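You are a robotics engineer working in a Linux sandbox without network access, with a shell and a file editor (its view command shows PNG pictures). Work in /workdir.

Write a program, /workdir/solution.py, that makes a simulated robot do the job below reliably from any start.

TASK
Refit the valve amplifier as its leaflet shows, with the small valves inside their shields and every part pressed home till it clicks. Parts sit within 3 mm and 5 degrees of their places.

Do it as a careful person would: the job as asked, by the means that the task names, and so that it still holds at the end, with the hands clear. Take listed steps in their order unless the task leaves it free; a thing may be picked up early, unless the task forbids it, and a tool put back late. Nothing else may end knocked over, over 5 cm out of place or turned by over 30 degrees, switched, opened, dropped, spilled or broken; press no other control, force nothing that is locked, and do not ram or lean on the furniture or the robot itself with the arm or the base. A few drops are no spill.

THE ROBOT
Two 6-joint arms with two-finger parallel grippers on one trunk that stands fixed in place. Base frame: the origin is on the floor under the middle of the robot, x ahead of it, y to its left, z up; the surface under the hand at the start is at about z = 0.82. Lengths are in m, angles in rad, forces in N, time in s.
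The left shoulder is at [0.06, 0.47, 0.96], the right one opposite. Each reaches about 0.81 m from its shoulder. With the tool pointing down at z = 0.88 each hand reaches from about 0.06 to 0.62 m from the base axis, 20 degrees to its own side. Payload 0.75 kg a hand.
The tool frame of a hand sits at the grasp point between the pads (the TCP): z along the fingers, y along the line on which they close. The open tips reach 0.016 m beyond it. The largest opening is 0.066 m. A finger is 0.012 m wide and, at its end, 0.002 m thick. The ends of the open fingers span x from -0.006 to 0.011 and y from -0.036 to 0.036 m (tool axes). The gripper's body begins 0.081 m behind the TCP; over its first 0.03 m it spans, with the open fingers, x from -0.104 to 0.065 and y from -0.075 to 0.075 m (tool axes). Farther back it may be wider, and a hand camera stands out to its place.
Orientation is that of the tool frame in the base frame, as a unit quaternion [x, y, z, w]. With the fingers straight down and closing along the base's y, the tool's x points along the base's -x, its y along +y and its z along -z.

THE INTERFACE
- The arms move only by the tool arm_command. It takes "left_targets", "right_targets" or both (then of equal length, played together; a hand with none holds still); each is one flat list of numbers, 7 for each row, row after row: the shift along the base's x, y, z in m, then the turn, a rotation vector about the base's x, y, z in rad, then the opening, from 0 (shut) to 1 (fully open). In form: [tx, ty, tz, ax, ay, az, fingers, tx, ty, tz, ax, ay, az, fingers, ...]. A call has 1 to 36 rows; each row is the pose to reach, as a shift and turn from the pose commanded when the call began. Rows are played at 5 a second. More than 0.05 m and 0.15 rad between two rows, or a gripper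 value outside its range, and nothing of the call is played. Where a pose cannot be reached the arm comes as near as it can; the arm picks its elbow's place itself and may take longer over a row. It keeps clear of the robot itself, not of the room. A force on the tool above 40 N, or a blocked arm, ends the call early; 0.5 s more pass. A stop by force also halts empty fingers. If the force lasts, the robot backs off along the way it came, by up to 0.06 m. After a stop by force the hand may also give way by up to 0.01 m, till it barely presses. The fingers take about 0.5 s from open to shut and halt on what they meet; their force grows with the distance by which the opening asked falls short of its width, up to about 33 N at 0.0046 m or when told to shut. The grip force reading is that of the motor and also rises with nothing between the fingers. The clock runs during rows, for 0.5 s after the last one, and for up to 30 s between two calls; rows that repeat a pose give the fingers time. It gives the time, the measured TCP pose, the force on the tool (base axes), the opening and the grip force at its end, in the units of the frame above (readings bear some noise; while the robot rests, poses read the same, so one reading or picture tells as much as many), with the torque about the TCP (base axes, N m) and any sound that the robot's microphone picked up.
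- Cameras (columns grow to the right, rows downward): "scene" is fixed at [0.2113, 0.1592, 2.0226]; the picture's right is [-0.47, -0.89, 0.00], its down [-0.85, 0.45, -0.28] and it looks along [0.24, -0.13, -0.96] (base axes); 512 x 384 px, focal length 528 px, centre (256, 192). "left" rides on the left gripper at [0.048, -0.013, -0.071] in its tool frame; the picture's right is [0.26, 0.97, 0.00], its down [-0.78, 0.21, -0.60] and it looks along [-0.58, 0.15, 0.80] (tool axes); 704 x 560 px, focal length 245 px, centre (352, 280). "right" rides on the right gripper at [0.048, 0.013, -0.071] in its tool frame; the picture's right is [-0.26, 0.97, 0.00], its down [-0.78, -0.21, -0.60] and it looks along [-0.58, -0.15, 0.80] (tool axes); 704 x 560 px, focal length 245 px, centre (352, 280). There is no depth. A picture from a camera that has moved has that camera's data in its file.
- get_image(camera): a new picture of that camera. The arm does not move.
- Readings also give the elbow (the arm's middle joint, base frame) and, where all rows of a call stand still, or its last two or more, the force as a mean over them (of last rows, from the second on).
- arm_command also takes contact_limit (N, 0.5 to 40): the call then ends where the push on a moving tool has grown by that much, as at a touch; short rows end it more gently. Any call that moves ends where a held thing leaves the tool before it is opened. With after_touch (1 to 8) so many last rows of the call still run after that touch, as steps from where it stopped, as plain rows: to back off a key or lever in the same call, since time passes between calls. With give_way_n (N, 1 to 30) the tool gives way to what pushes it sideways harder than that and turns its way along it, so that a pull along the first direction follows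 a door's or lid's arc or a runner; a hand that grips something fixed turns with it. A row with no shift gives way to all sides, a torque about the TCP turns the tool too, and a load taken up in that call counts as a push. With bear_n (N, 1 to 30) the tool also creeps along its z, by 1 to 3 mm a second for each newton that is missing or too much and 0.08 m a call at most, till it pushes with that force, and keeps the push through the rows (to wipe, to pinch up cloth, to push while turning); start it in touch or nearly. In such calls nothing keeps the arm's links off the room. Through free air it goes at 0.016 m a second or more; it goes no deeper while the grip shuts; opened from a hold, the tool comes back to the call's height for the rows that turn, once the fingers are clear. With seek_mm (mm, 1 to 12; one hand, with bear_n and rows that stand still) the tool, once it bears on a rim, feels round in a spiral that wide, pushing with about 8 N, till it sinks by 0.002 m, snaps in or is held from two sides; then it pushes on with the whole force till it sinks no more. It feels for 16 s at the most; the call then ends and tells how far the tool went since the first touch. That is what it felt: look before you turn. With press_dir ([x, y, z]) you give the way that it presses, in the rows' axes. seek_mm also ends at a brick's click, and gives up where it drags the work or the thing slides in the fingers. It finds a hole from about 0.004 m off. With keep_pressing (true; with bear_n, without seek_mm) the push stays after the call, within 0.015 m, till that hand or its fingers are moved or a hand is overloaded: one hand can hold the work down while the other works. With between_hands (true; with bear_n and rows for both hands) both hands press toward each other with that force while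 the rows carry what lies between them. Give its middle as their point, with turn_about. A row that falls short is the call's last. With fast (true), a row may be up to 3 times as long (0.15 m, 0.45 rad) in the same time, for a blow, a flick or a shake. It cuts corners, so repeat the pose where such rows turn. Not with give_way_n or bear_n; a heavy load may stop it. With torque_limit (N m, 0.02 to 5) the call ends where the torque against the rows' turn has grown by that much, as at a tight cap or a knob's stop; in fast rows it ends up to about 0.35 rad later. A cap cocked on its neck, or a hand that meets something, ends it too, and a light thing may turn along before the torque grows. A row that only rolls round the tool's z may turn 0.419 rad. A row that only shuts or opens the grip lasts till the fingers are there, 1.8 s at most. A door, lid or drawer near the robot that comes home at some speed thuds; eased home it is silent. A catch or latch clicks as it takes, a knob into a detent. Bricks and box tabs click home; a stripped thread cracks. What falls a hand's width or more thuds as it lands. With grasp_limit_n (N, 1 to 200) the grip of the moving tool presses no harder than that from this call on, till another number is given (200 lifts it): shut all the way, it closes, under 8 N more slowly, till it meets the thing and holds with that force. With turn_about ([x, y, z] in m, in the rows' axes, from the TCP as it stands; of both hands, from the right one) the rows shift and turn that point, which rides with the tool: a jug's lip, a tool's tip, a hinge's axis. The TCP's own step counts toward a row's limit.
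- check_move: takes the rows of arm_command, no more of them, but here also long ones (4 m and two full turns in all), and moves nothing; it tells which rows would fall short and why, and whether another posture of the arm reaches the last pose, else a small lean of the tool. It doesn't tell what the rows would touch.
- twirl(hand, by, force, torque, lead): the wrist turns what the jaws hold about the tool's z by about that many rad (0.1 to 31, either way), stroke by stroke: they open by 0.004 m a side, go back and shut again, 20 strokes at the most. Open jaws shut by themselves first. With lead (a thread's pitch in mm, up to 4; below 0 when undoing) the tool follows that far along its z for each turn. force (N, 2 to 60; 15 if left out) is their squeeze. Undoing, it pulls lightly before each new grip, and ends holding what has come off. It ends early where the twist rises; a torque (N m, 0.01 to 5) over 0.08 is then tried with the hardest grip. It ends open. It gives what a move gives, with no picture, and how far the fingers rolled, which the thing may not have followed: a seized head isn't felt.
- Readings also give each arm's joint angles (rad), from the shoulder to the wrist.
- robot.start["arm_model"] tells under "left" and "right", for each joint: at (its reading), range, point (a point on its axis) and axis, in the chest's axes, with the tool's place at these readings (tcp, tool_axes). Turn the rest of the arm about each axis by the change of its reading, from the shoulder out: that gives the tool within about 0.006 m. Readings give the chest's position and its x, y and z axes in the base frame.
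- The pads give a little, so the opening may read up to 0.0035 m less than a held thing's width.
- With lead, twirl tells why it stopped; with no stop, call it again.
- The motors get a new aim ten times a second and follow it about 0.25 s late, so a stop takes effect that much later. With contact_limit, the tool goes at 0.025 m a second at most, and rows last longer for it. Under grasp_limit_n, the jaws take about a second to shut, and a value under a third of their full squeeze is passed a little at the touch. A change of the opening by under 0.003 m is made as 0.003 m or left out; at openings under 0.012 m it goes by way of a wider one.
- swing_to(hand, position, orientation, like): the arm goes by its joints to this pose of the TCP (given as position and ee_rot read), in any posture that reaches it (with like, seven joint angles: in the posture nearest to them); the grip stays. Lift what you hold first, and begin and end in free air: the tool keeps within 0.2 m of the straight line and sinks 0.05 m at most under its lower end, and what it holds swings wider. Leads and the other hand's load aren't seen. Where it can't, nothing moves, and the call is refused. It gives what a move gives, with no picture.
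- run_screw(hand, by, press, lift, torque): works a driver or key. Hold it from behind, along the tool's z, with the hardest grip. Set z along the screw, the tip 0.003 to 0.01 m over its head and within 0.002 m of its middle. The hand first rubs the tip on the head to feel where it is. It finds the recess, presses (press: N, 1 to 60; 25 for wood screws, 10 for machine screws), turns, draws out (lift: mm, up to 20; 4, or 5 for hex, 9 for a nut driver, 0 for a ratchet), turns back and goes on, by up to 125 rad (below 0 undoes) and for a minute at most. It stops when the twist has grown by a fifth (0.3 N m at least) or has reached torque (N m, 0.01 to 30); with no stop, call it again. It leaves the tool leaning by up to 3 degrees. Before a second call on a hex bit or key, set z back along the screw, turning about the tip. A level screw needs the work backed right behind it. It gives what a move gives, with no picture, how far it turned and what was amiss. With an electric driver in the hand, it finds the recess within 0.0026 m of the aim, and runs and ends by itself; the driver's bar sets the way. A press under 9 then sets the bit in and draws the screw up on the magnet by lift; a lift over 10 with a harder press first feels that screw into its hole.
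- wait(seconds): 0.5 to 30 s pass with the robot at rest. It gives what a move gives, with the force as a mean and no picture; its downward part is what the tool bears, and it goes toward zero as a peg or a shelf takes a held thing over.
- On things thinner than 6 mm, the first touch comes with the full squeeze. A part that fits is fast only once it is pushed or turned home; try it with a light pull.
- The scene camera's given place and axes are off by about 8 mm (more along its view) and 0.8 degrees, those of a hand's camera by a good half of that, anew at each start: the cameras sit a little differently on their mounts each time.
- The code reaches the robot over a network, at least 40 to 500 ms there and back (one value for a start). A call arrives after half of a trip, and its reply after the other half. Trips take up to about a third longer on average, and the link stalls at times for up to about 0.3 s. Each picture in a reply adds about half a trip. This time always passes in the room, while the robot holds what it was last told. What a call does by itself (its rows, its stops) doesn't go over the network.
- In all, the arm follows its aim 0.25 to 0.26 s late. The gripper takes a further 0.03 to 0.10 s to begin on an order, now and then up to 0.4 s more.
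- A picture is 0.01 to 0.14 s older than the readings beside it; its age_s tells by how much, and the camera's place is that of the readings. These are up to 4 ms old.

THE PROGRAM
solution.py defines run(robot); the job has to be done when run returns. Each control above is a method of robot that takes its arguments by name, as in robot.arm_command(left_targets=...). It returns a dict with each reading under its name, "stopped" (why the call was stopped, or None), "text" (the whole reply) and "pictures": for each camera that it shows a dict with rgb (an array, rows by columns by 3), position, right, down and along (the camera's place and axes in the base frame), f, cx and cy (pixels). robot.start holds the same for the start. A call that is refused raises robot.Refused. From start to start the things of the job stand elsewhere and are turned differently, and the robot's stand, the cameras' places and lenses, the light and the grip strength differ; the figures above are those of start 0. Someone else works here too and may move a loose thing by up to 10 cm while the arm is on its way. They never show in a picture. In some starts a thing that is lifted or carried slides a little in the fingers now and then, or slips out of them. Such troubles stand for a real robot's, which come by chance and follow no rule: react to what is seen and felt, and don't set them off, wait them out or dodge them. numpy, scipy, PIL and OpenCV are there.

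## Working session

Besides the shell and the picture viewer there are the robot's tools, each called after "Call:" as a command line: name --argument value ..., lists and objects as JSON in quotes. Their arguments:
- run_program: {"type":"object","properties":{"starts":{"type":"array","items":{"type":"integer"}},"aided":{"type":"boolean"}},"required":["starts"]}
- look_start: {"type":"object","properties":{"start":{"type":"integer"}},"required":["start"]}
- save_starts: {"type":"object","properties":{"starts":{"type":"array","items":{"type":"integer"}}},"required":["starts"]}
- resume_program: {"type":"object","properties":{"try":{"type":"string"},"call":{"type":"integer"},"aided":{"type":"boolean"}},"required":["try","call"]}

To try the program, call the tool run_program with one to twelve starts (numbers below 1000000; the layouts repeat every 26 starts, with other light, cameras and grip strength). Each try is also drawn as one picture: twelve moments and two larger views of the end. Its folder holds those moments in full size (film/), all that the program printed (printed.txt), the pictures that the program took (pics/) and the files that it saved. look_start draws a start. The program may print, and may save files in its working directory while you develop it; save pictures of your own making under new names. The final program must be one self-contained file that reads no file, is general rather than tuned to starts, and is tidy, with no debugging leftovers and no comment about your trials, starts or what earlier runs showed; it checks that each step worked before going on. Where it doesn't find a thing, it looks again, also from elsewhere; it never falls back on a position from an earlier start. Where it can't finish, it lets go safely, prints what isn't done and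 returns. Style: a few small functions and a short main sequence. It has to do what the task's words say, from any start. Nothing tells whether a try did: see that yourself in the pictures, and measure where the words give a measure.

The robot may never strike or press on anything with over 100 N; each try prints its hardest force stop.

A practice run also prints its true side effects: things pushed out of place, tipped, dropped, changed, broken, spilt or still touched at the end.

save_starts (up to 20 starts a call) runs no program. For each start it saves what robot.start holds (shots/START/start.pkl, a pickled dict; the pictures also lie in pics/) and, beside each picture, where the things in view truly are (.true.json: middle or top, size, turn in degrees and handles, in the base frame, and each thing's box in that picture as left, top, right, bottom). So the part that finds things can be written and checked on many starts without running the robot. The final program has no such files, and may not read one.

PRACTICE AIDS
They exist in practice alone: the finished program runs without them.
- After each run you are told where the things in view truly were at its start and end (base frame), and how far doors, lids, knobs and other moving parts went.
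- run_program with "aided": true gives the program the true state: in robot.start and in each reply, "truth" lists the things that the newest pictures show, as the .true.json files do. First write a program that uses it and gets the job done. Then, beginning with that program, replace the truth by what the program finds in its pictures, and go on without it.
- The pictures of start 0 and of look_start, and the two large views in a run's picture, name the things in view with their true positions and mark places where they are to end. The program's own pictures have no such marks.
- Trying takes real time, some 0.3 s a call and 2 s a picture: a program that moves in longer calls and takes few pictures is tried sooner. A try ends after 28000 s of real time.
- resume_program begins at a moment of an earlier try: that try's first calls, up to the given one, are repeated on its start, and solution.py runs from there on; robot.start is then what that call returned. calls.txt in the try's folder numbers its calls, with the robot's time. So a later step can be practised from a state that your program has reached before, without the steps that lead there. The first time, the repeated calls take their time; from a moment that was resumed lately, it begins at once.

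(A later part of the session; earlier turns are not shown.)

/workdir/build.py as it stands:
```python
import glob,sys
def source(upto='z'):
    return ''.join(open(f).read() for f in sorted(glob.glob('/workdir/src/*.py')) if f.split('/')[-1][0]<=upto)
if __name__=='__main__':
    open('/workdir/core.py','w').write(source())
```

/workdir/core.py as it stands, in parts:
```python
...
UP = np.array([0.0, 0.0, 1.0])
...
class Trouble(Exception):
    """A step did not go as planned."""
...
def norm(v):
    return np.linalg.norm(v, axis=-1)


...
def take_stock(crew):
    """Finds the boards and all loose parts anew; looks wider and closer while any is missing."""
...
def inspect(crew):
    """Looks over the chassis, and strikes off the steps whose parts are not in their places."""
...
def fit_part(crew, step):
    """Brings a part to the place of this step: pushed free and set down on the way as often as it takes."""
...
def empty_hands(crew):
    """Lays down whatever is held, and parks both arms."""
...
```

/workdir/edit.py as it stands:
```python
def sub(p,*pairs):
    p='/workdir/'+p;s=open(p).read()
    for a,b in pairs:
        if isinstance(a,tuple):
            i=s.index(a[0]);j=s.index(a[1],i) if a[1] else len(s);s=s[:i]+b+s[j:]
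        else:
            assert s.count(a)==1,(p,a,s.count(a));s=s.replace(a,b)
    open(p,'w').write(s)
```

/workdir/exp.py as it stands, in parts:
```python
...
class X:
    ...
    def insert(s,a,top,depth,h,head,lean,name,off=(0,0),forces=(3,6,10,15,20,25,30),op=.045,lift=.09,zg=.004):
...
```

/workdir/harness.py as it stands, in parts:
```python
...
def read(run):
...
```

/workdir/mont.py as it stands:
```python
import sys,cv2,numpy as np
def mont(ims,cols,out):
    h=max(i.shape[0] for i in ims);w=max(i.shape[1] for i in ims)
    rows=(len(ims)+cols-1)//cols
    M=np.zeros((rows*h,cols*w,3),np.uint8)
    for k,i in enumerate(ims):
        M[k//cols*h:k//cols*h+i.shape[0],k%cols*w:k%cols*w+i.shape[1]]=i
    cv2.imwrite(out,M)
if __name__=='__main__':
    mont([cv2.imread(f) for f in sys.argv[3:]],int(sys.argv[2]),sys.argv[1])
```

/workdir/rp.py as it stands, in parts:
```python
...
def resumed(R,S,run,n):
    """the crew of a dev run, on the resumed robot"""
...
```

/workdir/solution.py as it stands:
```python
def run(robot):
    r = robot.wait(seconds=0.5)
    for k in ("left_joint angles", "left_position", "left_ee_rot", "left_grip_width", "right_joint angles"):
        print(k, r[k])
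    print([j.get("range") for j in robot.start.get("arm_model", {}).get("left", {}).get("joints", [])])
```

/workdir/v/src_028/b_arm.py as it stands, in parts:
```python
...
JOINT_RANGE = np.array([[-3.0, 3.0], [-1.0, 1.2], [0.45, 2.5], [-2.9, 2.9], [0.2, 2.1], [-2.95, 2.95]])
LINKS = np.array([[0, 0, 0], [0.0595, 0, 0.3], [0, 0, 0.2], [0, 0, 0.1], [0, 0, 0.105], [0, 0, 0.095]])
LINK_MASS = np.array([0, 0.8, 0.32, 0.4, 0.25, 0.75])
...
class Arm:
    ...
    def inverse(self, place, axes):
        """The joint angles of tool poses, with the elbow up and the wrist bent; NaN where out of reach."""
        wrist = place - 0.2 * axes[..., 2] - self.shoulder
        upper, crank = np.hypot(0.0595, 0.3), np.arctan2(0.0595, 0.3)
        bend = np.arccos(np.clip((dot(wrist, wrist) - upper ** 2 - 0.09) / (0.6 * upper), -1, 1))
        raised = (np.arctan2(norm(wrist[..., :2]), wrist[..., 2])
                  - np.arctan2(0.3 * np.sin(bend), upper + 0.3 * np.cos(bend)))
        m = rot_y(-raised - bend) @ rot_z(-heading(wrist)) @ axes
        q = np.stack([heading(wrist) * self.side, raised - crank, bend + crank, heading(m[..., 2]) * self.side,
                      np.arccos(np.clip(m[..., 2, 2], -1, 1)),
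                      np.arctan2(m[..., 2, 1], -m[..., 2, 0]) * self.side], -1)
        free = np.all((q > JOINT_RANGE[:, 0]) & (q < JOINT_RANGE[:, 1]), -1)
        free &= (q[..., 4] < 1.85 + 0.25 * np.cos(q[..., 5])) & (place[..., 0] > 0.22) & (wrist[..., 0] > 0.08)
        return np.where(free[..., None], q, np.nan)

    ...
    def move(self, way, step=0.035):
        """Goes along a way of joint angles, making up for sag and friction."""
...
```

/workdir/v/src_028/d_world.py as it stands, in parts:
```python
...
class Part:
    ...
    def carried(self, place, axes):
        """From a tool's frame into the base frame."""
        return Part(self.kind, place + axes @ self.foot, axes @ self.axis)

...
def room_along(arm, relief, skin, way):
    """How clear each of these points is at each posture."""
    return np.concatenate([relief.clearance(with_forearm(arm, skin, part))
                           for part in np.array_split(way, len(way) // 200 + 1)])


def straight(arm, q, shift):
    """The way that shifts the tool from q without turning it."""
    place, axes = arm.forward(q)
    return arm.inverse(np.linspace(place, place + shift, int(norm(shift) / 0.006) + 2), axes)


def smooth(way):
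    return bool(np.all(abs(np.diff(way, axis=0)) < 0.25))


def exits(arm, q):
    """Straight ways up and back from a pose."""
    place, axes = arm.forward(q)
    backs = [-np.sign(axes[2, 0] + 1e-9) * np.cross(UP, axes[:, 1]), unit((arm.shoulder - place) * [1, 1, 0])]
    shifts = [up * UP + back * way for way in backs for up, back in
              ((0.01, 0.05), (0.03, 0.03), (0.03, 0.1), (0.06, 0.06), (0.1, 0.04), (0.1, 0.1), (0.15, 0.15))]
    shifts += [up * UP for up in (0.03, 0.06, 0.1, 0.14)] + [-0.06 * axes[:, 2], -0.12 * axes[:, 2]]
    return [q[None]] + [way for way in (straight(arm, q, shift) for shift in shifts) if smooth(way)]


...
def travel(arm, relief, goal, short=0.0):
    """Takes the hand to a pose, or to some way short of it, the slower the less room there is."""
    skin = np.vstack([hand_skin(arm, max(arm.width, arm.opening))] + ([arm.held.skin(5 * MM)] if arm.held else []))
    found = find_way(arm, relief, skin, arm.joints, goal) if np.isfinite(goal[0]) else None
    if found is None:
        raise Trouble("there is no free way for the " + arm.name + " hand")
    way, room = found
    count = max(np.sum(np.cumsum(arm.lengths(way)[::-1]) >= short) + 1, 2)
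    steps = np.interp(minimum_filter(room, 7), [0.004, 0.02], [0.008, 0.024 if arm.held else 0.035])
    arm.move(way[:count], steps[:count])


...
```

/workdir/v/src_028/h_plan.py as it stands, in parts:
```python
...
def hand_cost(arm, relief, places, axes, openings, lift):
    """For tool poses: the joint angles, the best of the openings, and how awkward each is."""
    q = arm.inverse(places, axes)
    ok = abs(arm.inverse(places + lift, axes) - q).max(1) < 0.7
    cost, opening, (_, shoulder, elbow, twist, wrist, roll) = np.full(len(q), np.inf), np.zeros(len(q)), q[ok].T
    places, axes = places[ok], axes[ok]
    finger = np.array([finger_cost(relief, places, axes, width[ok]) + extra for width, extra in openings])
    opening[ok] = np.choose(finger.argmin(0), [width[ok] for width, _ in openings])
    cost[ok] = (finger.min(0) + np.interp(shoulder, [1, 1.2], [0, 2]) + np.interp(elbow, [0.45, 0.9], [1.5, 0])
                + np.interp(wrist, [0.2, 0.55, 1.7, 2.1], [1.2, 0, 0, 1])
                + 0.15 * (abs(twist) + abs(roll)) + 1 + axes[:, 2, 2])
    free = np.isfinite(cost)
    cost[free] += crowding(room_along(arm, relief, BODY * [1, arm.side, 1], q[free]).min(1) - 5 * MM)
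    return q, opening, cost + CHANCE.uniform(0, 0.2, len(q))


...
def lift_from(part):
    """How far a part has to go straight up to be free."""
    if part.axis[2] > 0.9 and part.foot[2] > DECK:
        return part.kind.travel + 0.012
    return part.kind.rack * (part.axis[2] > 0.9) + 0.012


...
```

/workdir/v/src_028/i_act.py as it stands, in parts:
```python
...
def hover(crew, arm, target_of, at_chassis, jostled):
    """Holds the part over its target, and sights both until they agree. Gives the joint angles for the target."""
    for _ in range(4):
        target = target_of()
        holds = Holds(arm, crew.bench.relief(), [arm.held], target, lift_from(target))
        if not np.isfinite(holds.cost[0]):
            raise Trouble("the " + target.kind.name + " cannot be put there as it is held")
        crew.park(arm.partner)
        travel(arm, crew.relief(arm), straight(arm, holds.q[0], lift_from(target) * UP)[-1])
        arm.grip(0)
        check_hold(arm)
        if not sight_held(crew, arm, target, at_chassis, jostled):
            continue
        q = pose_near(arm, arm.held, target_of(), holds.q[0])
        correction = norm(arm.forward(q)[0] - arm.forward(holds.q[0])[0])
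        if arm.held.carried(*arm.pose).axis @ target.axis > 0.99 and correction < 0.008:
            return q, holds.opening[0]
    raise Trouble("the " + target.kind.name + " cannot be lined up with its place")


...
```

```bash
cd /workdir && cp v/solution_029.py solution.py && cat > tlim.py <<'EOF'
from harness import *
import sys
rows=[]
for d in sorted(sum([glob.glob(f'runs/{k}_*') for k in sys.argv[1:]],[])):
    run=d.split('/')[1]
    if not os.path.exists(d+'/log.pkl'): continue
    L=read(run);cal=[e for e in L if e['kind']=='cal'][-1]['cal'];last=None
    for e in L:
        if e['kind']=='arm_command': last=e['r']
        if e['kind']=='hover':
            q=np.delete(last[e['arm']+'_joint angles'],2)+cal[e['arm']][0];rows.append((run,e['n'],e['arm'],e['held'][0],e['at'],q))
Q=np.array([r[-1] for r in rows]);print(len(Q));print(np.percentile(Q,[0,1,5,50,95,99,100],axis=0))
for r in rows:
    q=r[-1]
    if q[2]<.62 or q[1]>1.14 or q[4]<.3 or q[4]>1.75+.25*np.cos(q[5]): print(*r)
EOF
python tlim.py 025 026 027 030; grep -n "inverse(" src/*.py | cut -c1-170
```

```text
324
[[ 0.18  0.26  0.47 -2.08  0.25 -2.44]
 [ 0.29  0.38  0.5  -1.68  0.42 -2.22]
 [ 0.46  0.58  0.6  -1.39  0.51 -1.71]
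 [ 0.9   0.82  0.94 -0.4   0.8   0.33]
 [ 1.19  1.02  1.58  1.04  1.35  1.91]
 [ 1.23  1.12  2.07  1.33  1.4   2.25]
 [ 1.26  1.14  2.13  1.68  1.5   2.26]]
025_start105 559 right valve shield True [ 0.95  1.02  0.59 -0.9   0.51  0.98]
025_start105 571 right valve shield True [ 0.94  1.03  0.58 -0.89  0.52  0.97]
025_start105 580 right valve shield True [ 0.94  1.05  0.51 -0.77  0.57  0.86]
025_start105 593 right valve shield True [ 0.94  1.05  0.52 -0.78  0.56  0.86]
025_start105 603 right valve shield True [ 0.94  1.03  0.56 -0.83  0.54  0.9 ]
025_start105 614 right valve shield True [ 0.94  1.04  0.55 -0.83  0.53  0.91]
025_start105 624 right valve shield True [ 0.94  1.02  0.59 -0.88  0.51  0.96]
025_start105 639 right valve shield True [ 0.94  1.02  0.59 -0.89  0.51  0.97]
025_start107 334 right valve shield True [ 0.72  0.89  0.56  0.11  1.01 -0.18]
025_start108 223 left black-based valve True [ 0.98  1.14  0.47 -1.06  0.7   1.18]
026_start109 259 left black-based valve True [ 1.    1.12  0.51 -1.08  0.7   1.22]
026_start111 235 left black-based valve True [ 0.99  1.12  0.49 -1.07  0.69  1.2 ]
026_start112 233 left black-based valve True [ 0.92  1.08  0.49 -0.6   0.66 -2.44]
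026_start114 235 left black-based valve True [ 0.99  1.13  0.49 -1.07  0.7   1.2 ]
027_start109 280 left black-based valve True [ 1.    1.12  0.5  -1.08  0.69  1.21]
027_start115 258 left black-based valve True [ 0.98  1.11  0.51 -1.08  0.68  1.21]
027_start118 232 left black-based valve True [ 0.91  1.06  0.61 -0.68  0.32  0.72]
027_start118 238 left black-based valve True [ 0.85  1.05  0.64  0.11  0.25 -0.11]
027_start118 406 right valve shield True [ 0.8   0.91  0.53 -0.2   1.05  0.32]
src/b_arm.py:26:        self.rest = self.inverse(self.shoulder + [0.24, -0.04 * self.side, 0.14], tool_axes(0, 0.1))
src/b_arm.py:43:    def inverse(self, place, axes):
src/c_calib.py:139:    return arm.inverse(np.asarray(place, float), tool_axes(heading(d), lean) @ rot_z(roll))
src/d_world.py:255:    return arm.inverse(np.linspace(place, place + shift, int(norm(shift) / 0.006) + 2), axes)
src/e_view.py:32:    q = arm.inverse(places, turns)
src/h_plan.py:36:    return arm.inverse(target.foot - axes @ held.foot, axes)
src/h_plan.py:53:    q = arm.inverse(places, axes)
src/h_plan.py:54:    ok = abs(arm.inverse(places + lift, axes) - q).max(1) < 0.7
src/h_plan.py:133:    near = np.isfinite(arm.inverse(part.middle - 0.02 * (way + axes[..., 2]), axes)[:, 0])
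src/i_act.py:243:    goal = arm.inverse(place + shift, axes)
src/i_act.py:278:            travel(arm, crew.relief(arm), arm.inverse(np.r_[pose.middle[:2], TABLE + 0.003 - lowest], axes))
src/i_act.py:288:        q = arm.inverse(place - max(sunk[-1], 0) * UP, axes)
src/i_act.py:308:        rocked = arm.inverse(place + (axes - turned) @ foot, turned)
```

```bash
cd /workdir && python - <<'EOF'
from edit import sub
sub('src/b_arm.py',
("LINKS = np.array(", "LEEWAY = np.array([0.02, 0.01, 0.14, 0.1, 0.08, 0.05])  # rad by which a correction may leave that range\nLINKS = np.array("),
('''    def inverse(self, place, axes):
        """The joint angles of tool poses, with the elbow up and the wrist bent; NaN where out of reach."""
''','''    def inverse(self, place, axes, leeway=False):
        """The joint angles of tool poses, with the elbow up and the wrist bent; NaN where out of reach.
        Plans are made without the leeway, so that it is left for corrections."""
'''),
('''        free = np.all((q > JOINT_RANGE[:, 0]) & (q < JOINT_RANGE[:, 1]), -1)
        free &= (q[..., 4] < 1.85 + 0.25 * np.cos(q[..., 5])) & (place[..., 0] > 0.22) & (wrist[..., 0] > 0.08)
''','''        free = np.all((q > JOINT_RANGE[:, 0] - leeway * LEEWAY) & (q < JOINT_RANGE[:, 1] + leeway * LEEWAY), -1)
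        free &= q[..., 4] < 1.85 + 0.25 * np.cos(q[..., 5]) + leeway * 0.04
        free &= np.minimum(place[..., 0] - 0.22, wrist[..., 0] - 0.08) > leeway * -0.01
'''))
sub('src/d_world.py',
('''    return arm.inverse(np.linspace(place, place + shift, int(norm(shift) / 0.006) + 2), axes)
''','''    places = np.linspace(place, place + shift, int(norm(shift) / 0.006) + 2)
    return np.vstack([q, arm.inverse(places[1:], axes, leeway=True)])
'''),
('''    return [q[None]] + [way for way in (straight(arm, q, shift) for shift in shifts) if smooth(way)]
''','''    ways = [straight(arm, q, shift) for shift in shifts if np.isfinite(arm.inverse(place + shift, axes)[0])]
    return [q[None]] + [way for way in ways if smooth(way)]
'''),
('''    """Takes the hand to a pose, or to some way short of it, the slower the less room there is."""
''','''    """Takes the hand to a pose, or to some way short of it, the slower the less room there is.
    A hand that finds no way draws back to where it has most room."""
'''),
('''    if found is None:
        raise Trouble("there is no free way''','''    if found is None:
        arm.move(max(exits(arm, arm.joints), key=lambda way: room_along(arm, relief, skin, way).min(1).mean()), 0.006)
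        raise Trouble("there is no free way'''))
sub('src/h_plan.py',
("    return arm.inverse(target.foot - axes @ held.foot, axes)\n","    return arm.inverse(target.foot - axes @ held.foot, axes, leeway=True)\n"),
('''    q = arm.inverse(places, axes)
    ok = abs(arm.inverse(places + lift, axes) - q).max(1) < 0.7
''','''    q, lifted = arm.inverse(places, axes), arm.inverse(places + lift, axes)
    ok = abs(lifted - q).max(1) < 0.7
'''),
('''    cost[ok] = (finger.min(0) + np.interp(shoulder, [1, 1.2], [0, 2]) + np.interp(elbow, [0.45, 0.9], [1.5, 0])
                + np.interp(wrist, [0.2, 0.55, 1.7, 2.1], [1.2, 0, 0, 1])
''','''    cost[ok] = (finger.min(0) + np.interp(shoulder, [1, 1.2], [0, 2]) + np.interp(elbow, [0.45, 0.9], [1.5, 0])
                + np.interp(lifted[ok, 2], [0.45, 0.55], [1, 0]) + np.interp(wrist, [0.2, 0.55, 1.7, 2.1], [1.2, 0, 0, 1])
'''))
sub('src/i_act.py',
("    goal = arm.inverse(place + shift, axes)\n","    goal = arm.inverse(place + shift, axes, leeway=True)\n"),
("        q = arm.inverse(place - max(sunk[-1], 0) * UP, axes)\n","        q = arm.inverse(place - max(sunk[-1], 0) * UP, axes, leeway=True)\n"),
("        rocked = arm.inverse(place + (axes - turned) @ foot, turned)\n","        rocked = arm.inverse(place + (axes - turned) @ foot, turned, leeway=True)\n"),
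('''        if arm.held.carried(*arm.pose).axis @ target.axis > 0.99 and correction < 0.008:
''','''        lined_up = arm.held.carried(*arm.pose).axis @ target.axis > 0.99 and correction < 0.008
        if lined_up and smooth(straight(arm, q, lift_from(target) * UP)):
'''))
EOF
python build.py && cat lint.py | head -30; python lint.py; cat src/f_sight.py | head -60; cat ev.py
```

```text
import ast,re,sys,collections
s=open(sys.argv[1]).read();t=ast.parse(s);words=collections.Counter(re.findall(r'\w+',s))
print('once:',[n for n in {x.name for x in ast.walk(t) if isinstance(x,(ast.FunctionDef,ast.ClassDef,ast.alias))}|{x.id for x in ast.walk(t) if isinstance(x,ast.Name) and x.id.isupper()} if words[n]<2])
for f in ast.walk(t):
    if isinstance(f,ast.FunctionDef):
        st={x.id for x in ast.walk(f) if isinstance(x,ast.Name) and isinstance(x.ctx,ast.Store)}|{a.arg for a in f.args.args}
        ld={x.id for x in ast.walk(f) if isinstance(x,ast.Name) and isinstance(x.ctx,ast.Load)}
        if st-ld-{'_','self'}: print(f.name,st-ld-{'_','self'})
for i,l in enumerate(s.split('\n')):
    if len(l)>120: print(l)


# ---------------------------------------------------------------- what a picture says

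# Brightness, warmth and redness beside the wood's: means, spreads, and the share that looks like background.
MATERIALS = {
    "chrome": (-0.6, -0.35, 0.11, 0.65, 0.17, 0.07, 0.2), "getter": (-0.95, -0.41, 0.13, 0.7, 0.16, 0.05, 0.18),
    "steel": (0.15, -0.41, 0.14, 0.55, 0.11, 0.04, 0.1), "lid": (0.35, -0.35, 0.15, 0.3, 0.1, 0.04, 0.1),
    "mirror": (-0.44, -0.12, 0.04, 0.38, 0.17, 0.06, 0.4), "hollow": (-1.1, -0.54, 0.12, 0.7, 0.2, 0.07, 0.05),
    "glass": (-0.5, -0.32, 0.08, 0.38, 0.13, 0.04, 0.3), "anode": (-0.78, -0.38, 0.08, 0.33, 0.13, 0.04, 0.06),
    "black": (-1.7, -0.35, 0.06, 0.45, 0.22, 0.1, 0.06), "red": (-1.45, 0.44, 0.58, 0.45, 0.2, 0.22, 0.05),
    "ruby": (-1.0, 0.77, 1.36, 0.45, 0.38, 0.5, 0.05), "blue": (-1.0, -1.1, 0.32, 0.5, 0.35, 0.08, 0.05),
    "cream": (0.28, -0.18, 0.03, 0.36, 0.07, 0.04, 0.4), "brown": (-1.28, 0.04, 0.33, 0.42, 0.2, 0.13, 0.05),
    "brass": (-0.5, 0.48, -0.35, 0.65, 0.18, 0.13, 0.15)}
CODES = {material: code for code, material in enumerate(MATERIALS)}
WOOD = [(0, 0.03, -0.01, 0.18, 0.06, 0.025), (-0.3, -0.04, 0.02, 0.55, 0.08, 0.035)]
WOOD_COLOUR, SHADE = np.float32([4.93, 1.49, -0.16]), (-1.0, -0.22, 0.06, 0.45, 0.1, 0.04)
PAINTS = [(-0.7, -0.56, 0.09, 0.55, 0.17, 0.08), (0.3, -0.29, 0.13, 0.28, 0.09, 0.03), (-0.9, -0.4, 0, 0.7, 0.3, 0.2)]
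SIGHT_ANGLES = np.linspace(0.01, np.pi - 0.01, 46)


def likelihood(colours, material):
    mean, spread = np.array(material[:6], np.float32).reshape(2, 3)
    gaps = (colours - mean) / spread
    return (1 + dot(gaps, gaps) / 6) ** -4.5 / spread.prod()


def block_depth(camera, rays, pose, block):
    """How far along the view each ray enters a block."""
    turn, bounds = rot_z(pose[2]), MM * np.array([block[:2], block[2:4], (-9, block[4])])
    start = (camera.place - [pose[0], pose[1], TABLE]) @ turn
    along = np.moveaxis(rays @ turn, -1, 0) + 1e-9
    crossings = [(bounds[k, :, None, None] - start[k]) / along[k] for k in range(3)]
    enters, leaves = np.max([c.min(0) for c in crossings], 0), np.min([c.max(0) for c in crossings], 0)
    return np.where((enters < leaves) & (enters > 0), enters, np.inf)


class View(Camera):
    """A calibrated picture with the evidence in it."""

    def __init__(self, camera, mask):
        super().__init__(camera.place, camera.axes, camera.focal, camera.rgb)
        self.mask = mask
        self.find_edges()

    def shows(self, points):
        return self.sample(self.mask, points[None])[0] > 0

    def logarithm(self):
        return np.log(cv2.GaussianBlur(self.rgb.astype(np.float32), (0, 0), 0.8) + 8)

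    def find_edges(self):
        """The edges' strength times the cosine and sine of twice their normal's angle."""
        dx, dy = (cv2.Sobel(self.logarithm(), -1, *order, scale=1 / 8) for order in ((1, 0), (0, 1)))
        doubled = np.stack([dot(dx, dx) - dot(dy, dy), 2 * dot(dx, dy)], -1)
        strength = np.sqrt(norm(doubled)) + 1e-6
        crest = (strength / cv2.dilate(strength, np.ones((3, 3)))) ** 3
        edges = doubled * (self.mask * crest / strength / (strength + 0.06))[..., None]
        self.edges = [(127 * cv2.GaussianBlur(edges, (0, 0), blur)).astype(np.int8) for blur in (0.6, 2.0)]

"""events of a dev run, with their views rebuilt"""
from harness import *
import core
from core import *
KINDS={k.name:k for k,_ in LEAFLET}
def part(d): return d and Part(KINDS[d[0]],d[1],d[2])
def bench_of(s):
    b=Bench(s['room']);b.chassis=s['chassis'];b.boards=s['boards'];b.parts=[part(p) for p in s['parts']];b.done=list(s['done']);return b
def view_of(e,cal,bench):
    h=e['args']['camera'];cam=Camera.of(dict(e['r']['pic'],rgb=rgb(e)));r=Fake();r.start=e['r']['state'];a=Arm(r,h);a.offsets,a.mount=cal[h]
    c=a.true_camera(cam,a.joints-a.offsets,a.offsets,a.mount);p,A=a.pose
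    v=View(c,hand_mask(Camera(A.T@(c.place-p),A.T@c.axes,c.focal,c.rgb),a.width+MM));v.study(bench);v.arm=a;return v
def events(run,want=lambda tag,kind:True):
    L=read(run);st=int(run.split('start')[1].split('_')[0]);cal=[e for e in L if e['kind']=='cal'][-1]['cal'];pics=[];truth=None;last=None;mark=0
    for e in L:
        if e.get('r',{}).get('truth'): truth=e['r']['truth']
        if e['kind']=='get_image': pics.append(e)
        if e['kind']=='state':
            if e['tag']=='look':
                b=bench_of(e);old=bench_of(last).parts
                new=[p for p in b.parts if not any(norm(p.pose-o.pose)<1e-9 for o in old)]
                p=new[-1] if len(new)==1 else b.parts[-1]
                if 'part' in e: p=part(e['part'])
                if want('look',p.kind):
                    n=e.get('count') or (7 if len(pics)-mark>=7 and all(x['n']>e['n']-16 for x in pics[-7:]) else 3)
                    others=[o for o in b.all_parts() if norm(o.pose-p.pose)>1e-9]
                    yield dict(tag='look',n=e['n'],part=p,bench=b,others=others,views=[view_of(x,cal,b).without(others) for x in pics[-n:]],true=true_of(truth,p,b,st))
            last=e;mark=len(pics)
        if e['kind']=='hover':
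            h=part(e['held']);b=bench_of(last);b.chassis=e['chassis'];p=h.carried(*e['pose'])
            same=[o for o in b.parts if o.kind is h.kind];b.parts=[o for o in b.parts if o.kind is not h.kind]
            if want('held',h.kind):
                V=[view_of(x,cal,b) for x in pics[-e.get('count',2):]];a=V[0].arm;place,axes=e['pose']
                hand=[placed(q,place,axes) for q in fingers(a.width+MM)]+[placed(MM*box_skin(*box)*[1,a.side,1],place,axes) for box in HAND_BOXES]
                V=[v if v.arm.name==a.name else v.without([],hand) for v in V]
                yield dict(tag='held',n=e['n'],part=p,held=h,pose=e['pose'],bench=b,raw=V,views=[v.without(b.all_parts()) for v in V],true=true_of(truth,p,b,st))
            mark=len(pics)
def true_of(truth,p,b,st):
    T=[dict(t,mid=to_mine(t['centre'],b.room,cy(st))) for t in truth or [] if t['name']==p.kind.name and 'centre' in t]
    return min(T,key=lambda t:norm(t['mid']-p.middle)) if T else NoneTraceback (most recent call last):
  File "/workdir/lint.py", line 2, in <module>
    s=open(sys.argv[1]).read();t=ast.parse(s);words=collections.Counter(re.findall(r'\w+',s))
           ~~~~~~~~^^^
IndexError: list index out of range
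```

```bash
cd /workdir && python - <<'EOF'
from edit import sub
sub('src/h_plan.py',
('''                + np.interp(lifted[ok, 2], [0.45, 0.55], [1, 0]) + np.interp(wrist, [0.2, 0.55, 1.7, 2.1], [1.2, 0, 0, 1])
''','''                + np.interp(lifted[ok, 2], [0.45, 0.55], [1, 0])
                + np.interp(wrist, [0.2, 0.55, 1.7, 2.1], [1.2, 0, 0, 1])
'''))
EOF
python build.py && python lint.py core.py; cat > solution.py <<'EOF'
import sys; sys.path.insert(0,'/workdir')
import dev, core, rp
def main(R,S):
    c=rp.resumed(R,S,'030_start130',225)
    print('q',c.arms[0].joints)
    core.empty_hands(c)
    print('emptied',c.arms[0].joints,c.arms[0].held)
    core.inspect(c); core.take_stock(c); core.fit_part(c,3); print(c.bench.done,c.bench.silent)
def run(robot): dev.run(robot,main)
EOF
```

```text
once: ['numpy']
```

Call:
resume_program --try "029_start130" --call 236

```text
start 130: the program ran to its end; ended at 803 s after 107 calls; force stops 0; side effects: none; picture: runs/032_start130/film.png
truly, at the start (base frame, m): red-based valve middle [0.566, 0.352, 0.878], turned -82.0 degrees; blue capacitor middle [0.576, 0.28, 0.861], turned -82.0 degrees; black-based valve middle [0.586, 0.209, 0.872], turned -82.0 degrees; black-based valve middle [0.529, 0.201, 0.872], turned -82.0 degrees; small valve middle [0.508, 0.344, 0.858], turned -82.0 degrees; small valve middle [0.519, 0.272, 0.858], turned -82.0 degrees; valve shield middle [0.582, -0.323, 0.852], turned 79.0 degrees; valve shield middle [0.528, -0.414, 0.852], turned 26.0 degrees; red pilot jewel middle [0.481, -0.371, 0.829], turned -123.0 degrees; cream knob middle [0.557, -0.252, 0.847], turned -113.0 degrees; brown knob middle [0.684, -0.256, 0.829], turned 67.0 degrees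; brown knob middle [0.545, -0.37, 0.847], turned 157.0 degrees; postal scale power switch middle [0.524, 0.645, 0.851], turned to -10.0 degrees (shut -10.0, open 10.0); postal scale tare button middle [0.525, 0.48, 0.849], slid to -0.0 (shut 0.0, open 0.003); knob board middle [0.56, -0.329, 0.829], turned -99.0 degrees; amplifier chassis middle [0.58, -0.005, 0.864], turned -90.0 degrees
truly, at the end (base frame, m): red-based valve middle [0.628, 0.019, 0.914], turned -28.0 degrees; blue capacitor middle [0.627, -0.047, 0.897], turned 79.0 degrees; black-based valve middle [0.572, -0.028, 0.907], turned -20.0 degrees; black-based valve middle [0.572, -0.098, 0.907], turned -154.0 degrees; small valve middle [0.508, 0.344, 0.858], turned -82.0 degrees; small valve middle [0.518, 0.272, 0.858], turned -82.0 degrees; valve shield middle [0.582, -0.323, 0.852], turned 79.0 degrees; valve shield middle [0.528, -0.414, 0.852], turned 26.0 degrees; red pilot jewel middle [0.481, -0.371, 0.829], turned -123.0 degrees; cream knob middle [0.557, -0.252, 0.847], turned -113.0 degrees; brown knob middle [0.684, -0.256, 0.829], turned 67.0 degrees; brown knob middle [0.545, -0.37, 0.847], turned 157.0 degrees; postal scale tare button middle [0.525, 0.48, 0.849], slid to -0.0 (shut 0.0, open 0.003); padded envelope middle [0.35, -0.81, 0.827], turned -88.0 degrees; knob board middle [0.56, -0.329, 0.829], turned -99.0 degrees; valve board middle [0.547, 0.276, 0.829], turned -82.0 degrees
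truly, parts that move: postal scale power switch turns from -10 (shut) to 10 (open) degrees: -10 at the start, -10 to -10 on the way, -10 at the end; postal scale tare button slides from 0 (shut) to 3 (open) mm: -0 at the start, -0 to -0 on the way, -0 at the end; barcode scanner power switch turns from -10 (shut) to 10 (open) degrees: -10 at the start, -10 to -10 on the way, -10 at the end; impulse sealer timer dial turns from 0 (shut) to 120 (open) degrees: 0 at the start, 0 to 0 on the way, 0 at the end; impulse sealer arm turns from -48 (shut) to 0 (open) degrees: -48 at the start, -48 to -48 on the way, -48 at the end
q [ 1.    1.15  0.42 -1.03  0.73  1.15]
emptied [-0.18 -0.44  1.87  0.02  1.61 -0.18] None
[0, 1, 2, 3] set()
calls 107 pics 32 cpu 47 real 322 MB 427
```

```bash
cd /workdir && python build.py && cp core.py solution.py && cp -r src v/src_033 && python lint.py solution.py && md5sum solution.py
```

```text
once: ['numpy']
c3725cb36777e2db780c41047dd99101  solution.py
```

Call:
run_program --starts '[132,133,134,135,136,137]'

```text
start 132: the program ran to its end; ended at 1582 s after 638 calls; force stops 0; side effects: none; picture: runs/033_start132/film.png
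truly, at the start (base frame, m): red-based valve middle [0.569, 0.441, 0.878], turned -94.0 degrees; blue capacitor middle [0.564, 0.369, 0.861], turned -94.0 degrees; black-based valve middle [0.559, 0.297, 0.872], turned -94.0 degrees; black-based valve middle [0.501, 0.301, 0.872], turned -94.0 degrees; small valve middle [0.473, 0.483, 0.83], turned -111.0 degrees; small valve middle [0.506, 0.373, 0.858], turned -94.0 degrees; valve shield middle [0.643, -0.085, 0.852], turned 145.0 degrees; valve shield middle [0.616, -0.18, 0.852], turned -132.0 degrees; red pilot jewel middle [0.636, -0.257, 0.846], turned -90.0 degrees; cream knob middle [0.562, -0.226, 0.847], turned 63.0 degrees; brown knob middle [0.621, -0.221, 0.847], turned -8.0 degrees; brown knob middle [0.588, -0.279, 0.847], turned -64.0 degrees; padded envelope middle [0.35, -0.71, 0.827], turned -88.0 degrees; thank-you card middle [0.58, -0.61, 0.82], turned -90.0 degrees; valve board middle [0.535, 0.371, 0.829], turned -94.0 degrees; parcel middle [0.31, -0.95, 0.845], turned -100.0 degrees
truly, at the end (base frame, m): red-based valve middle [0.628, 0.119, 0.914], turned -35.0 degrees; blue capacitor middle [0.627, 0.052, 0.897], turned 6.0 degrees; black-based valve middle [0.572, 0.002, 0.907], turned -24.0 degrees; black-based valve middle [0.572, 0.073, 0.907], turned -134.0 degrees; small valve middle [0.572, 0.203, 0.893], turned -115.0 degrees; valve shield middle [0.572, 0.203, 0.895], turned -45.0 degrees; valve shield middle [0.572, 0.143, 0.895], turned 146.0 degrees; red pilot jewel middle [0.522, 0.203, 0.882], turned -65.0 degrees; cream knob middle [0.523, 0.143, 0.874], turned 172.0 degrees; brown knob middle [0.522, 0.003, 0.874], turned 13.0 degrees; brown knob middle [0.522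, 0.073, 0.874], turned 6.0 degrees; padded envelope middle [0.35, -0.71, 0.827], turned -88.0 degrees; postal scale tare button middle [0.525, 0.58, 0.849], slid to -0.0 (shut 0.0, open 0.003); valve board middle [0.535, 0.371, 0.829], turned -94.0 degrees; thank-you card middle [0.58, -0.61, 0.82], turned -90.0 degrees; postal scale power switch middle [0.525, 0.745, 0.851], turned to -10.0 degrees (shut -10.0, open 10.0)
truly, parts that move: postal scale power switch turns from -10 (shut) to 10 (open) degrees: -10 at the start, -10 to -10 on the way, -10 at the end; postal scale tare button slides from 0 (shut) to 3 (open) mm: -0 at the start, -0 to -0 on the way, -0 at the end; barcode scanner power switch turns from -10 (shut) to 10 (open) degrees: -10 at the start, -10 to -10 on the way, -10 at the end; impulse sealer arm turns from -48 (shut) to 0 (open) degrees: -48 at the start, -48 to -48 on the way, -48 at the end; impulse sealer timer dial turns from 0 (shut) to 120 (open) degrees: 0 at the start, 0 to 0 on the way, 0 at the end

start 133: the program ran to its end; ended at 1758 s after 824 calls; force stops 0; side effects: none; picture: runs/033_start133/film.png
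truly, at the start (base frame, m): red-based valve middle [0.559, 0.248, 0.878], turned -89.0 degrees; blue capacitor middle [0.56, 0.176, 0.861], turned -89.0 degrees; black-based valve middle [0.562, 0.104, 0.872], turned -89.0 degrees; black-based valve middle [0.504, 0.103, 0.872], turned -89.0 degrees; small valve middle [0.501, 0.247, 0.858], turned -89.0 degrees; small valve middle [0.502, 0.175, 0.858], turned -89.0 degrees; valve shield middle [0.624, -0.311, 0.87], turned -102.0 degrees; valve shield middle [0.609, -0.382, 0.87], turned -102.0 degrees; red pilot jewel middle [0.52, -0.486, 0.829], turned 28.0 degrees; cream knob middle [0.592, -0.43, 0.847], turned -12.0 degrees; brown knob middle [0.552, -0.369, 0.847], turned -102.0 degrees; brown knob middle [0.552, -0.292, 0.847], turned 69.0 degrees; postal scale tare button middle [0.525, 0.38, 0.849], slid to -0.0 (shut 0.0, open 0.003); knob board middle [0.58, -0.375, 0.829], turned -102.0 degrees; amplifier chassis middle [0.58, -0.105, 0.864], turned -90.0 degrees; postal scale middle [0.65, 0.46, 0.843], turned -90.0 degrees
truly, at the end (base frame, m): red-based valve middle [0.626, -0.081, 0.914], turned 71.0 degrees; blue capacitor middle [0.627, -0.147, 0.897], turned 12.0 degrees; black-based valve middle [0.572, -0.197, 0.907], turned -59.0 degrees; black-based valve middle [0.572, -0.127, 0.907], turned -79.0 degrees; valve shield middle [0.572, -0.057, 0.895], turned -164.0 degrees; valve shield middle [0.572, 0.003, 0.895], turned -143.0 degrees; red pilot jewel middle [0.522, 0.003, 0.882], turned 135.0 degrees; cream knob middle [0.523, -0.057, 0.874], turned 8.0 degrees; brown knob middle [0.522, -0.127, 0.874], turned -121.0 degrees; brown knob middle [0.522, -0.197, 0.874], turned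 59.0 degrees; postal scale tare button middle [0.525, 0.38, 0.849], slid to -0.0 (shut 0.0, open 0.003); knob board middle [0.582, -0.375, 0.829], turned -102.0 degrees; postal scale middle [0.65, 0.46, 0.843], turned -90.0 degrees
truly, parts that move: postal scale tare button slides from 0 (shut) to 3 (open) mm: -0 at the start, -0 to -0 on the way, -0 at the end; barcode scanner power switch turns from -10 (shut) to 10 (open) degrees: -10 at the start, -10 to -10 on the way, -10 at the end; postal scale power switch turns from -10 (shut) to 10 (open) degrees: -10 at the start, -10 to -10 on the way, -10 at the end; impulse sealer timer dial turns from 0 (shut) to 120 (open) degrees: 0 at the start, 0 to 0 on the way, 0 at the end; impulse sealer arm turns from -48 (shut) to 0 (open) degrees: -48 at the start, -48 to -48 on the way, -48 at the end; tape gun tape roll turns from 0 (shut) to 360 (open) degrees: 0 at the start, 0 to 0 on the way, 0 at the end
Trouble: the red-based valve does not go in

start 134: the program ran to its end; ended at 1327 s after 582 calls; force stops 0; side effects: none; picture: runs/033_start134/film.png
truly, at the start (base frame, m): red-based valve middle [0.573, 0.349, 0.878], turned -93.0 degrees; blue capacitor middle [0.569, 0.277, 0.861], turned -93.0 degrees; black-based valve middle [0.565, 0.205, 0.872], turned -93.0 degrees; black-based valve middle [0.507, 0.209, 0.872], turned -93.0 degrees; small valve middle [0.515, 0.352, 0.858], turned -93.0 degrees; small valve middle [0.511, 0.28, 0.858], turned -93.0 degrees; valve shield middle [0.62, -0.208, 0.87], turned -94.0 degrees; valve shield middle [0.608, -0.292, 0.852], turned -148.0 degrees; red pilot jewel middle [0.61, -0.351, 0.846], turned -94.0 degrees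; cream knob middle [0.54, -0.225, 0.847], turned -156.0 degrees; brown knob middle [0.557, -0.275, 0.847], turned -94.0 degrees; brown knob middle [0.55, -0.424, 0.832], turned -159.0 degrees; valve board middle [0.54, 0.279, 0.829], turned -93.0 degrees; amplifier chassis middle [0.58, -0.005, 0.864], turned -90.0 degrees; postal scale tare button middle [0.525, 0.48, 0.849], slid to -0.0 (shut 0.0, open 0.003); knob board middle [0.586, -0.277, 0.829], turned -94.0 degrees
truly, at the end (base frame, m): red-based valve middle [0.627, 0.02, 0.914], turned -44.0 degrees; blue capacitor middle [0.627, -0.047, 0.897], turned -3.0 degrees; black-based valve middle [0.572, -0.097, 0.907], turned -123.0 degrees; black-based valve middle [0.572, -0.027, 0.907], turned 176.0 degrees; valve shield middle [0.572, 0.103, 0.895], turned -76.0 degrees; valve shield middle [0.572, 0.043, 0.895], turned -118.0 degrees; red pilot jewel middle [0.522, 0.103, 0.882], turned -32.0 degrees; cream knob middle [0.523, 0.043, 0.874], turned 122.0 degrees; brown knob middle [0.522, -0.027, 0.874], turned -124.0 degrees; brown knob middle [0.522, -0.097, 0.874], turned -108.0 degrees; postal scale tare button middle [0.525, 0.48, 0.849], slid to -0.0 (shut 0.0, open 0.003); postal scale power switch middle [0.525, 0.645, 0.851], turned to -10.0 degrees (shut -10.0, open 10.0); padded envelope middle [0.35, -0.81, 0.827], turned -88.0 degrees; valve board middle [0.54, 0.279, 0.829], turned -93.0 degrees; thank-you card middle [0.58, -0.71, 0.82], turned -90.0 degrees; postal scale middle [0.65, 0.56, 0.843], turned -90.0 degrees
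truly, parts that move: postal scale tare button slides from 0 (shut) to 3 (open) mm: -0 at the start, -0 to -0 on the way, -0 at the end; postal scale power switch turns from -10 (shut) to 10 (open) degrees: -10 at the start, -10 to -10 on the way, -10 at the end; barcode scanner power switch turns from -10 (shut) to 10 (open) degrees: -10 at the start, -10 to -10 on the way, -10 at the end; impulse sealer timer dial turns from 0 (shut) to 120 (open) degrees: 0 at the start, 0 to 0 on the way, 0 at the end; impulse sealer arm turns from -48 (shut) to 0 (open) degrees: -48 at the start, -48 to -48 on the way, -48 at the end; tape gun tape roll turns from 0 (shut) to 360 (open) degrees: 0 at the start, 0 to 0 on the way, 0 at the end

start 135: the program ran to its end; ended at 2316 s after 882 calls; force stops 0; side effects: none; picture: runs/033_start135/film.png
truly, at the start (base frame, m): red-based valve middle [0.564, 0.346, 0.878], turned -83.0 degrees; blue capacitor middle [0.573, 0.275, 0.861], turned -83.0 degrees; black-based valve middle [0.582, 0.204, 0.872], turned -83.0 degrees; black-based valve middle [0.525, 0.196, 0.872], turned -83.0 degrees; small valve middle [0.507, 0.339, 0.858], turned -83.0 degrees; small valve middle [0.516, 0.268, 0.858], turned -83.0 degrees; valve shield middle [0.529, -0.288, 0.852], turned 90.0 degrees; valve shield middle [0.582, -0.216, 0.852], turned -169.0 degrees; red pilot jewel middle [0.579, -0.365, 0.846], turned -90.0 degrees; cream knob middle [0.493, -0.161, 0.837], turned 70.0 degrees; brown knob middle [0.466, -0.285, 0.832], turned 100.0 degrees; brown knob middle [0.45, -0.376, 0.829], turned -28.0 degrees; postal scale power switch middle [0.524, 0.645, 0.851], turned to -10.0 degrees (shut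 -10.0, open 10.0); knob board middle [0.55, -0.293, 0.829], turned -90.0 degrees; amplifier chassis middle [0.58, -0.005, 0.864], turned -90.0 degrees; postal scale tare button middle [0.525, 0.48, 0.849], slid to -0.0 (shut 0.0, open 0.003)
truly, at the end (base frame, m): red-based valve middle [0.627, 0.02, 0.914], turned -26.0 degrees; blue capacitor middle [0.627, -0.047, 0.897], turned 97.0 degrees; black-based valve middle [0.572, -0.097, 0.907], turned -123.0 degrees; black-based valve middle [0.572, -0.027, 0.907], turned -143.0 degrees; small valve middle [0.572, 0.103, 0.893], turned -96.0 degrees; valve shield middle [0.572, 0.103, 0.895], turned 25.0 degrees; valve shield middle [0.572, 0.043, 0.895], turned -145.0 degrees; red pilot jewel middle [0.522, 0.103, 0.882], turned 0.0 degrees; cream knob middle [0.523, 0.043, 0.874], turned -36.0 degrees; brown knob middle [0.522, -0.027, 0.874], turned -68.0 degrees; brown knob middle [0.522, -0.097, 0.874], turned 159.0 degrees; postal scale tare button middle [0.525, 0.48, 0.849], slid to -0.0 (shut 0.0, open 0.003); padded envelope middle [0.35, -0.81, 0.827], turned -88.0 degrees; knob board middle [0.55, -0.293, 0.829], turned -90.0 degrees; valve board middle [0.543, 0.272, 0.829], turned -83.0 degrees; thank-you card middle [0.58, -0.71, 0.82], turned -90.0 degrees
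truly, parts that move: postal scale power switch turns from -10 (shut) to 10 (open) degrees: -10 at the start, -10 to -10 on the way, -10 at the end; postal scale tare button slides from 0 (shut) to 3 (open) mm: -0 at the start, -0 to -0 on the way, -0 at the end; barcode scanner power switch turns from -10 (shut) to 10 (open) degrees: -10 at the start, -10 to -10 on the way, -10 at the end; impulse sealer timer dial turns from 0 (shut) to 120 (open) degrees: 0 at the start, 0 to 0 on the way, 0 at the end; tape gun tape roll turns from 0 (shut) to 360 (open) degrees: 0 at the start, 0 to 0 on the way, 0 at the end; impulse sealer arm turns from -48 (shut) to 0 (open) degrees: -48 at the start, -48 to -48 on the way, -48 at the end
Trouble: the fingers missed the cream knob
Trouble: the right arm was stopped in row 20 (right hand): the held thing left the tool; the commanded pose is now the measured one

start 136: the program ran to its end; ended at 1688 s after 707 calls; force stops 0; side effects: none; picture: runs/033_start136/film.png
truly, at the start (base frame, m): red-based valve middle [0.594, 0.342, 0.878], turned -90.0 degrees; blue capacitor middle [0.594, 0.27, 0.861], turned -90.0 degrees; black-based valve middle [0.594, 0.198, 0.872], turned -90.0 degrees; black-based valve middle [0.441, 0.173, 0.835], turned -88.0 degrees; small valve middle [0.536, 0.342, 0.858], turned -90.0 degrees; small valve middle [0.492, 0.379, 0.83], turned 157.0 degrees; valve shield middle [0.626, -0.205, 0.852], turned -95.0 degrees; valve shield middle [0.58, -0.267, 0.852], turned -1.0 degrees; red pilot jewel middle [0.55, -0.398, 0.829], turned -94.0 degrees; cream knob middle [0.561, -0.172, 0.835], turned -179.0 degrees; brown knob middle [0.558, -0.318, 0.847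], turned 80.0 degrees; brown knob middle [0.578, -0.357, 0.847], turned -90.0 degrees; padded envelope middle [0.35, -0.81, 0.827], turned -88.0 degrees; thank-you card middle [0.58, -0.71, 0.82], turned -90.0 degrees; amplifier chassis middle [0.58, -0.005, 0.864], turned -90.0 degrees; valve board middle [0.565, 0.27, 0.829], turned -90.0 degrees
truly, at the end (base frame, m): red-based valve middle [0.628, 0.019, 0.914], turned -40.0 degrees; blue capacitor middle [0.627, -0.047, 0.897], turned 12.0 degrees; black-based valve middle [0.572, -0.027, 0.907], turned -81.0 degrees; black-based valve middle [0.573, -0.098, 0.907], turned 37.0 degrees; small valve middle [0.572, 0.103, 0.893], turned -70.0 degrees; valve shield middle [0.572, 0.043, 0.895], turned 157.0 degrees; valve shield middle [0.572, 0.103, 0.895], turned -179.0 degrees; red pilot jewel middle [0.522, 0.103, 0.882], turned -121.0 degrees; cream knob middle [0.523, 0.043, 0.874], turned 6.0 degrees; brown knob middle [0.522, -0.027, 0.874], turned 111.0 degrees; brown knob middle [0.522, -0.097, 0.874], turned -92.0 degrees; padded envelope middle [0.35, -0.81, 0.827], turned -88.0 degrees; thank-you card middle [0.58, -0.71, 0.82], turned -90.0 degrees
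truly, parts that move: barcode scanner power switch turns from -10 (shut) to 10 (open) degrees: -10 at the start, -10 to -10 on the way, -10 at the end; impulse sealer arm turns from -48 (shut) to 0 (open) degrees: -48 at the start, -48 to -48 on the way, -48 at the end; postal scale tare button slides from 0 (shut) to 3 (open) mm: -0 at the start, -0 to -0 on the way, -0 at the end; postal scale power switch turns from -10 (shut) to 10 (open) degrees: -10 at the start, -10 to -10 on the way, -10 at the end; impulse sealer timer dial turns from 0 (shut) to 120 (open) degrees: 0 at the start, 0 to 0 on the way, 0 at the end
Trouble: the right arm was stopped in row 10 (right hand): the held thing left the tool; the commanded pose is now the measured one

start 137: the program ran to its end; ended at 1601 s after 749 calls; force stops 0; side effects: none; picture: runs/033_start137/film.png
truly, at the start (base frame, m): red-based valve middle [0.571, 0.342, 0.878], turned -83.0 degrees; blue capacitor middle [0.579, 0.27, 0.861], turned -83.0 degrees; black-based valve middle [0.587, 0.198, 0.872], turned -83.0 degrees; black-based valve middle [0.529, 0.192, 0.872], turned -83.0 degrees; small valve middle [0.513, 0.335, 0.858], turned -83.0 degrees; small valve middle [0.521, 0.263, 0.858], turned -83.0 degrees; valve shield middle [0.65, -0.2, 0.852], turned -138.0 degrees; valve shield middle [0.652, -0.259, 0.852], turned 19.0 degrees; red pilot jewel middle [0.636, -0.357, 0.846], turned -90.0 degrees; cream knob middle [0.572, -0.188, 0.847], turned 63.0 degrees; brown knob middle [0.554, -0.259, 0.847], turned -34.0 degrees; brown knob middle [0.571, -0.318, 0.847], turned -58.0 degrees; padded envelope middle [0.35, -0.81, 0.827], turned -88.0 degrees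; postal scale power switch middle [0.525, 0.645, 0.851], turned to -10.0 degrees (shut -10.0, open 10.0); thank-you card middle [0.58, -0.71, 0.82], turned -90.0 degrees; postal scale tare button middle [0.525, 0.48, 0.849], slid to -0.0 (shut 0.0, open 0.003)
truly, at the end (base frame, m): red-based valve middle [0.627, 0.02, 0.914], turned -33.0 degrees; blue capacitor middle [0.627, -0.047, 0.897], turned 83.0 degrees; black-based valve middle [0.572, -0.098, 0.907], turned -4.0 degrees; black-based valve middle [0.572, -0.027, 0.907], turned 177.0 degrees; small valve middle [0.572, 0.103, 0.893], turned -103.0 degrees; valve shield middle [0.572, 0.043, 0.895], turned 130.0 degrees; valve shield middle [0.572, 0.103, 0.895], turned -13.0 degrees; red pilot jewel middle [0.522, 0.103, 0.882], turned -144.0 degrees; cream knob middle [0.523, 0.043, 0.874], turned 33.0 degrees; brown knob middle [0.522, -0.027, 0.874], turned -64.0 degrees; brown knob middle [0.522, -0.097, 0.874], turned -37.0 degrees; postal scale tare button middle [0.525, 0.48, 0.849], slid to -0.0 (shut 0.0, open 0.003); postal scale power switch middle [0.525, 0.645, 0.851], turned to -10.0 degrees (shut -10.0, open 10.0); padded envelope middle [0.35, -0.81, 0.827], turned -88.0 degrees; valve board middle [0.55, 0.267, 0.829], turned -83.0 degrees; postal scale middle [0.65, 0.56, 0.843], turned -90.0 degrees
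truly, parts that move: postal scale power switch turns from -10 (shut) to 10 (open) degrees: -10 at the start, -10 to -10 on the way, -10 at the end; postal scale tare button slides from 0 (shut) to 3 (open) mm: -0 at the start, -0 to -0 on the way, -0 at the end; barcode scanner power switch turns from -10 (shut) to 10 (open) degrees: -10 at the start, -10 to -10 on the way, -10 at the end; impulse sealer timer dial turns from 0 (shut) to 120 (open) degrees: 0 at the start, 0 to 0 on the way, 0 at the end; impulse sealer arm turns from -48 (shut) to 0 (open) degrees: -48 at the start, -48 to -48 on the way, -48 at the end
Trouble: there is no free way for the left hand
```

```bash
cd /workdir && cat tfinal.py; python tfinal.py 033; for s in 133 135 136 137; do echo == $s; grep swing_to runs/033_start$s/calls.txt | tr '\n' ';'; echo; done
```

```text
from harness import *
import core,sys
from mont import mont
ims=[]
for d in sorted(glob.glob(f'runs/{sys.argv[1]}_*')):
    st=int(d.split('start')[1]);F=sorted(glob.glob(d+'/pics/*.png'),key=lambda x:int(x.split('/')[-1].split('_')[0]))[-6:]
    C=[core.Camera.of(dict(json.load(open(f[:-3]+'json')),rgb=cv2.imread(f)[:,:,::-1].copy())) for f in F]
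    top=np.array([.572,cy(st)+.078,.926]);mid=np.array([.575,cy(st),.885])
    c=max(C,key=lambda c:core.unit(c.place-top)[2]-core.norm(c.place-top)*3);w=max(C,key=lambda c:core.unit(mid-c.place)@c.axes[:,2])
    for im in(aim_view(w,mid,.15,330,(1,0,0)),aim_view(c,top,.065,330,(1,0,0))):
        cv2.putText(im,str(st),(5,20),0,.6,(0,255,255),2);ims.append(im)
    print(st,open(d+'/printed.txt').read().strip())
mont(ims,4,'v/m.jpg')
132 
133 Trouble: the red-based valve does not go in
134 
135 Trouble: the fingers missed the cream knob
Trouble: the right arm was stopped in row 20 (right hand): the held thing left the tool; the commanded pose is now the measured one
136 Trouble: the right arm was stopped in row 10 (right hand): the held thing left the tool; the commanded pose is now the measured one
137 Trouble: there is no free way for the left hand
== 133
1 0.8 s swing_to;3 3.6 s swing_to;40 60.9 s swing_to;42 62.7 s swing_to;251 498.5 s swing_to;264 533.1 s swing_to;820 1748.4 s swing_to;823 1756.5 s swing_to;
== 135
1 0.9 s swing_to;3 4.5 s swing_to;40 75.4 s swing_to;42 77.7 s swing_to;582 1529.6 s swing_to;585 1537.8 s swing_to;774 2058.9 s swing_to;775 2060.0 s swing_to;776 2061.2 s swing_to;779 2067.7 s swing_to;878 2306.0 s swing_to;881 2314.4 s swing_to;
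== 136
1 0.9 s swing_to;3 5.3 s swing_to;40 71.5 s swing_to;42 73.7 s swing_to;502 1205.8 s swing_to;503 1206.8 s swing_to;504 1207.8 s swing_to;507 1214.4 s swing_to;703 1679.5 s swing_to;706 1686.8 s swing_to;
== 137
1 0.8 s swing_to;3 3.7 s swing_to;41 61.1 s swing_to;43 62.9 s swing_to;302 635.3 s swing_to;305 642.0 s swing_to;745 1592.3 s swing_to;748 1599.9 s swing_to;
```

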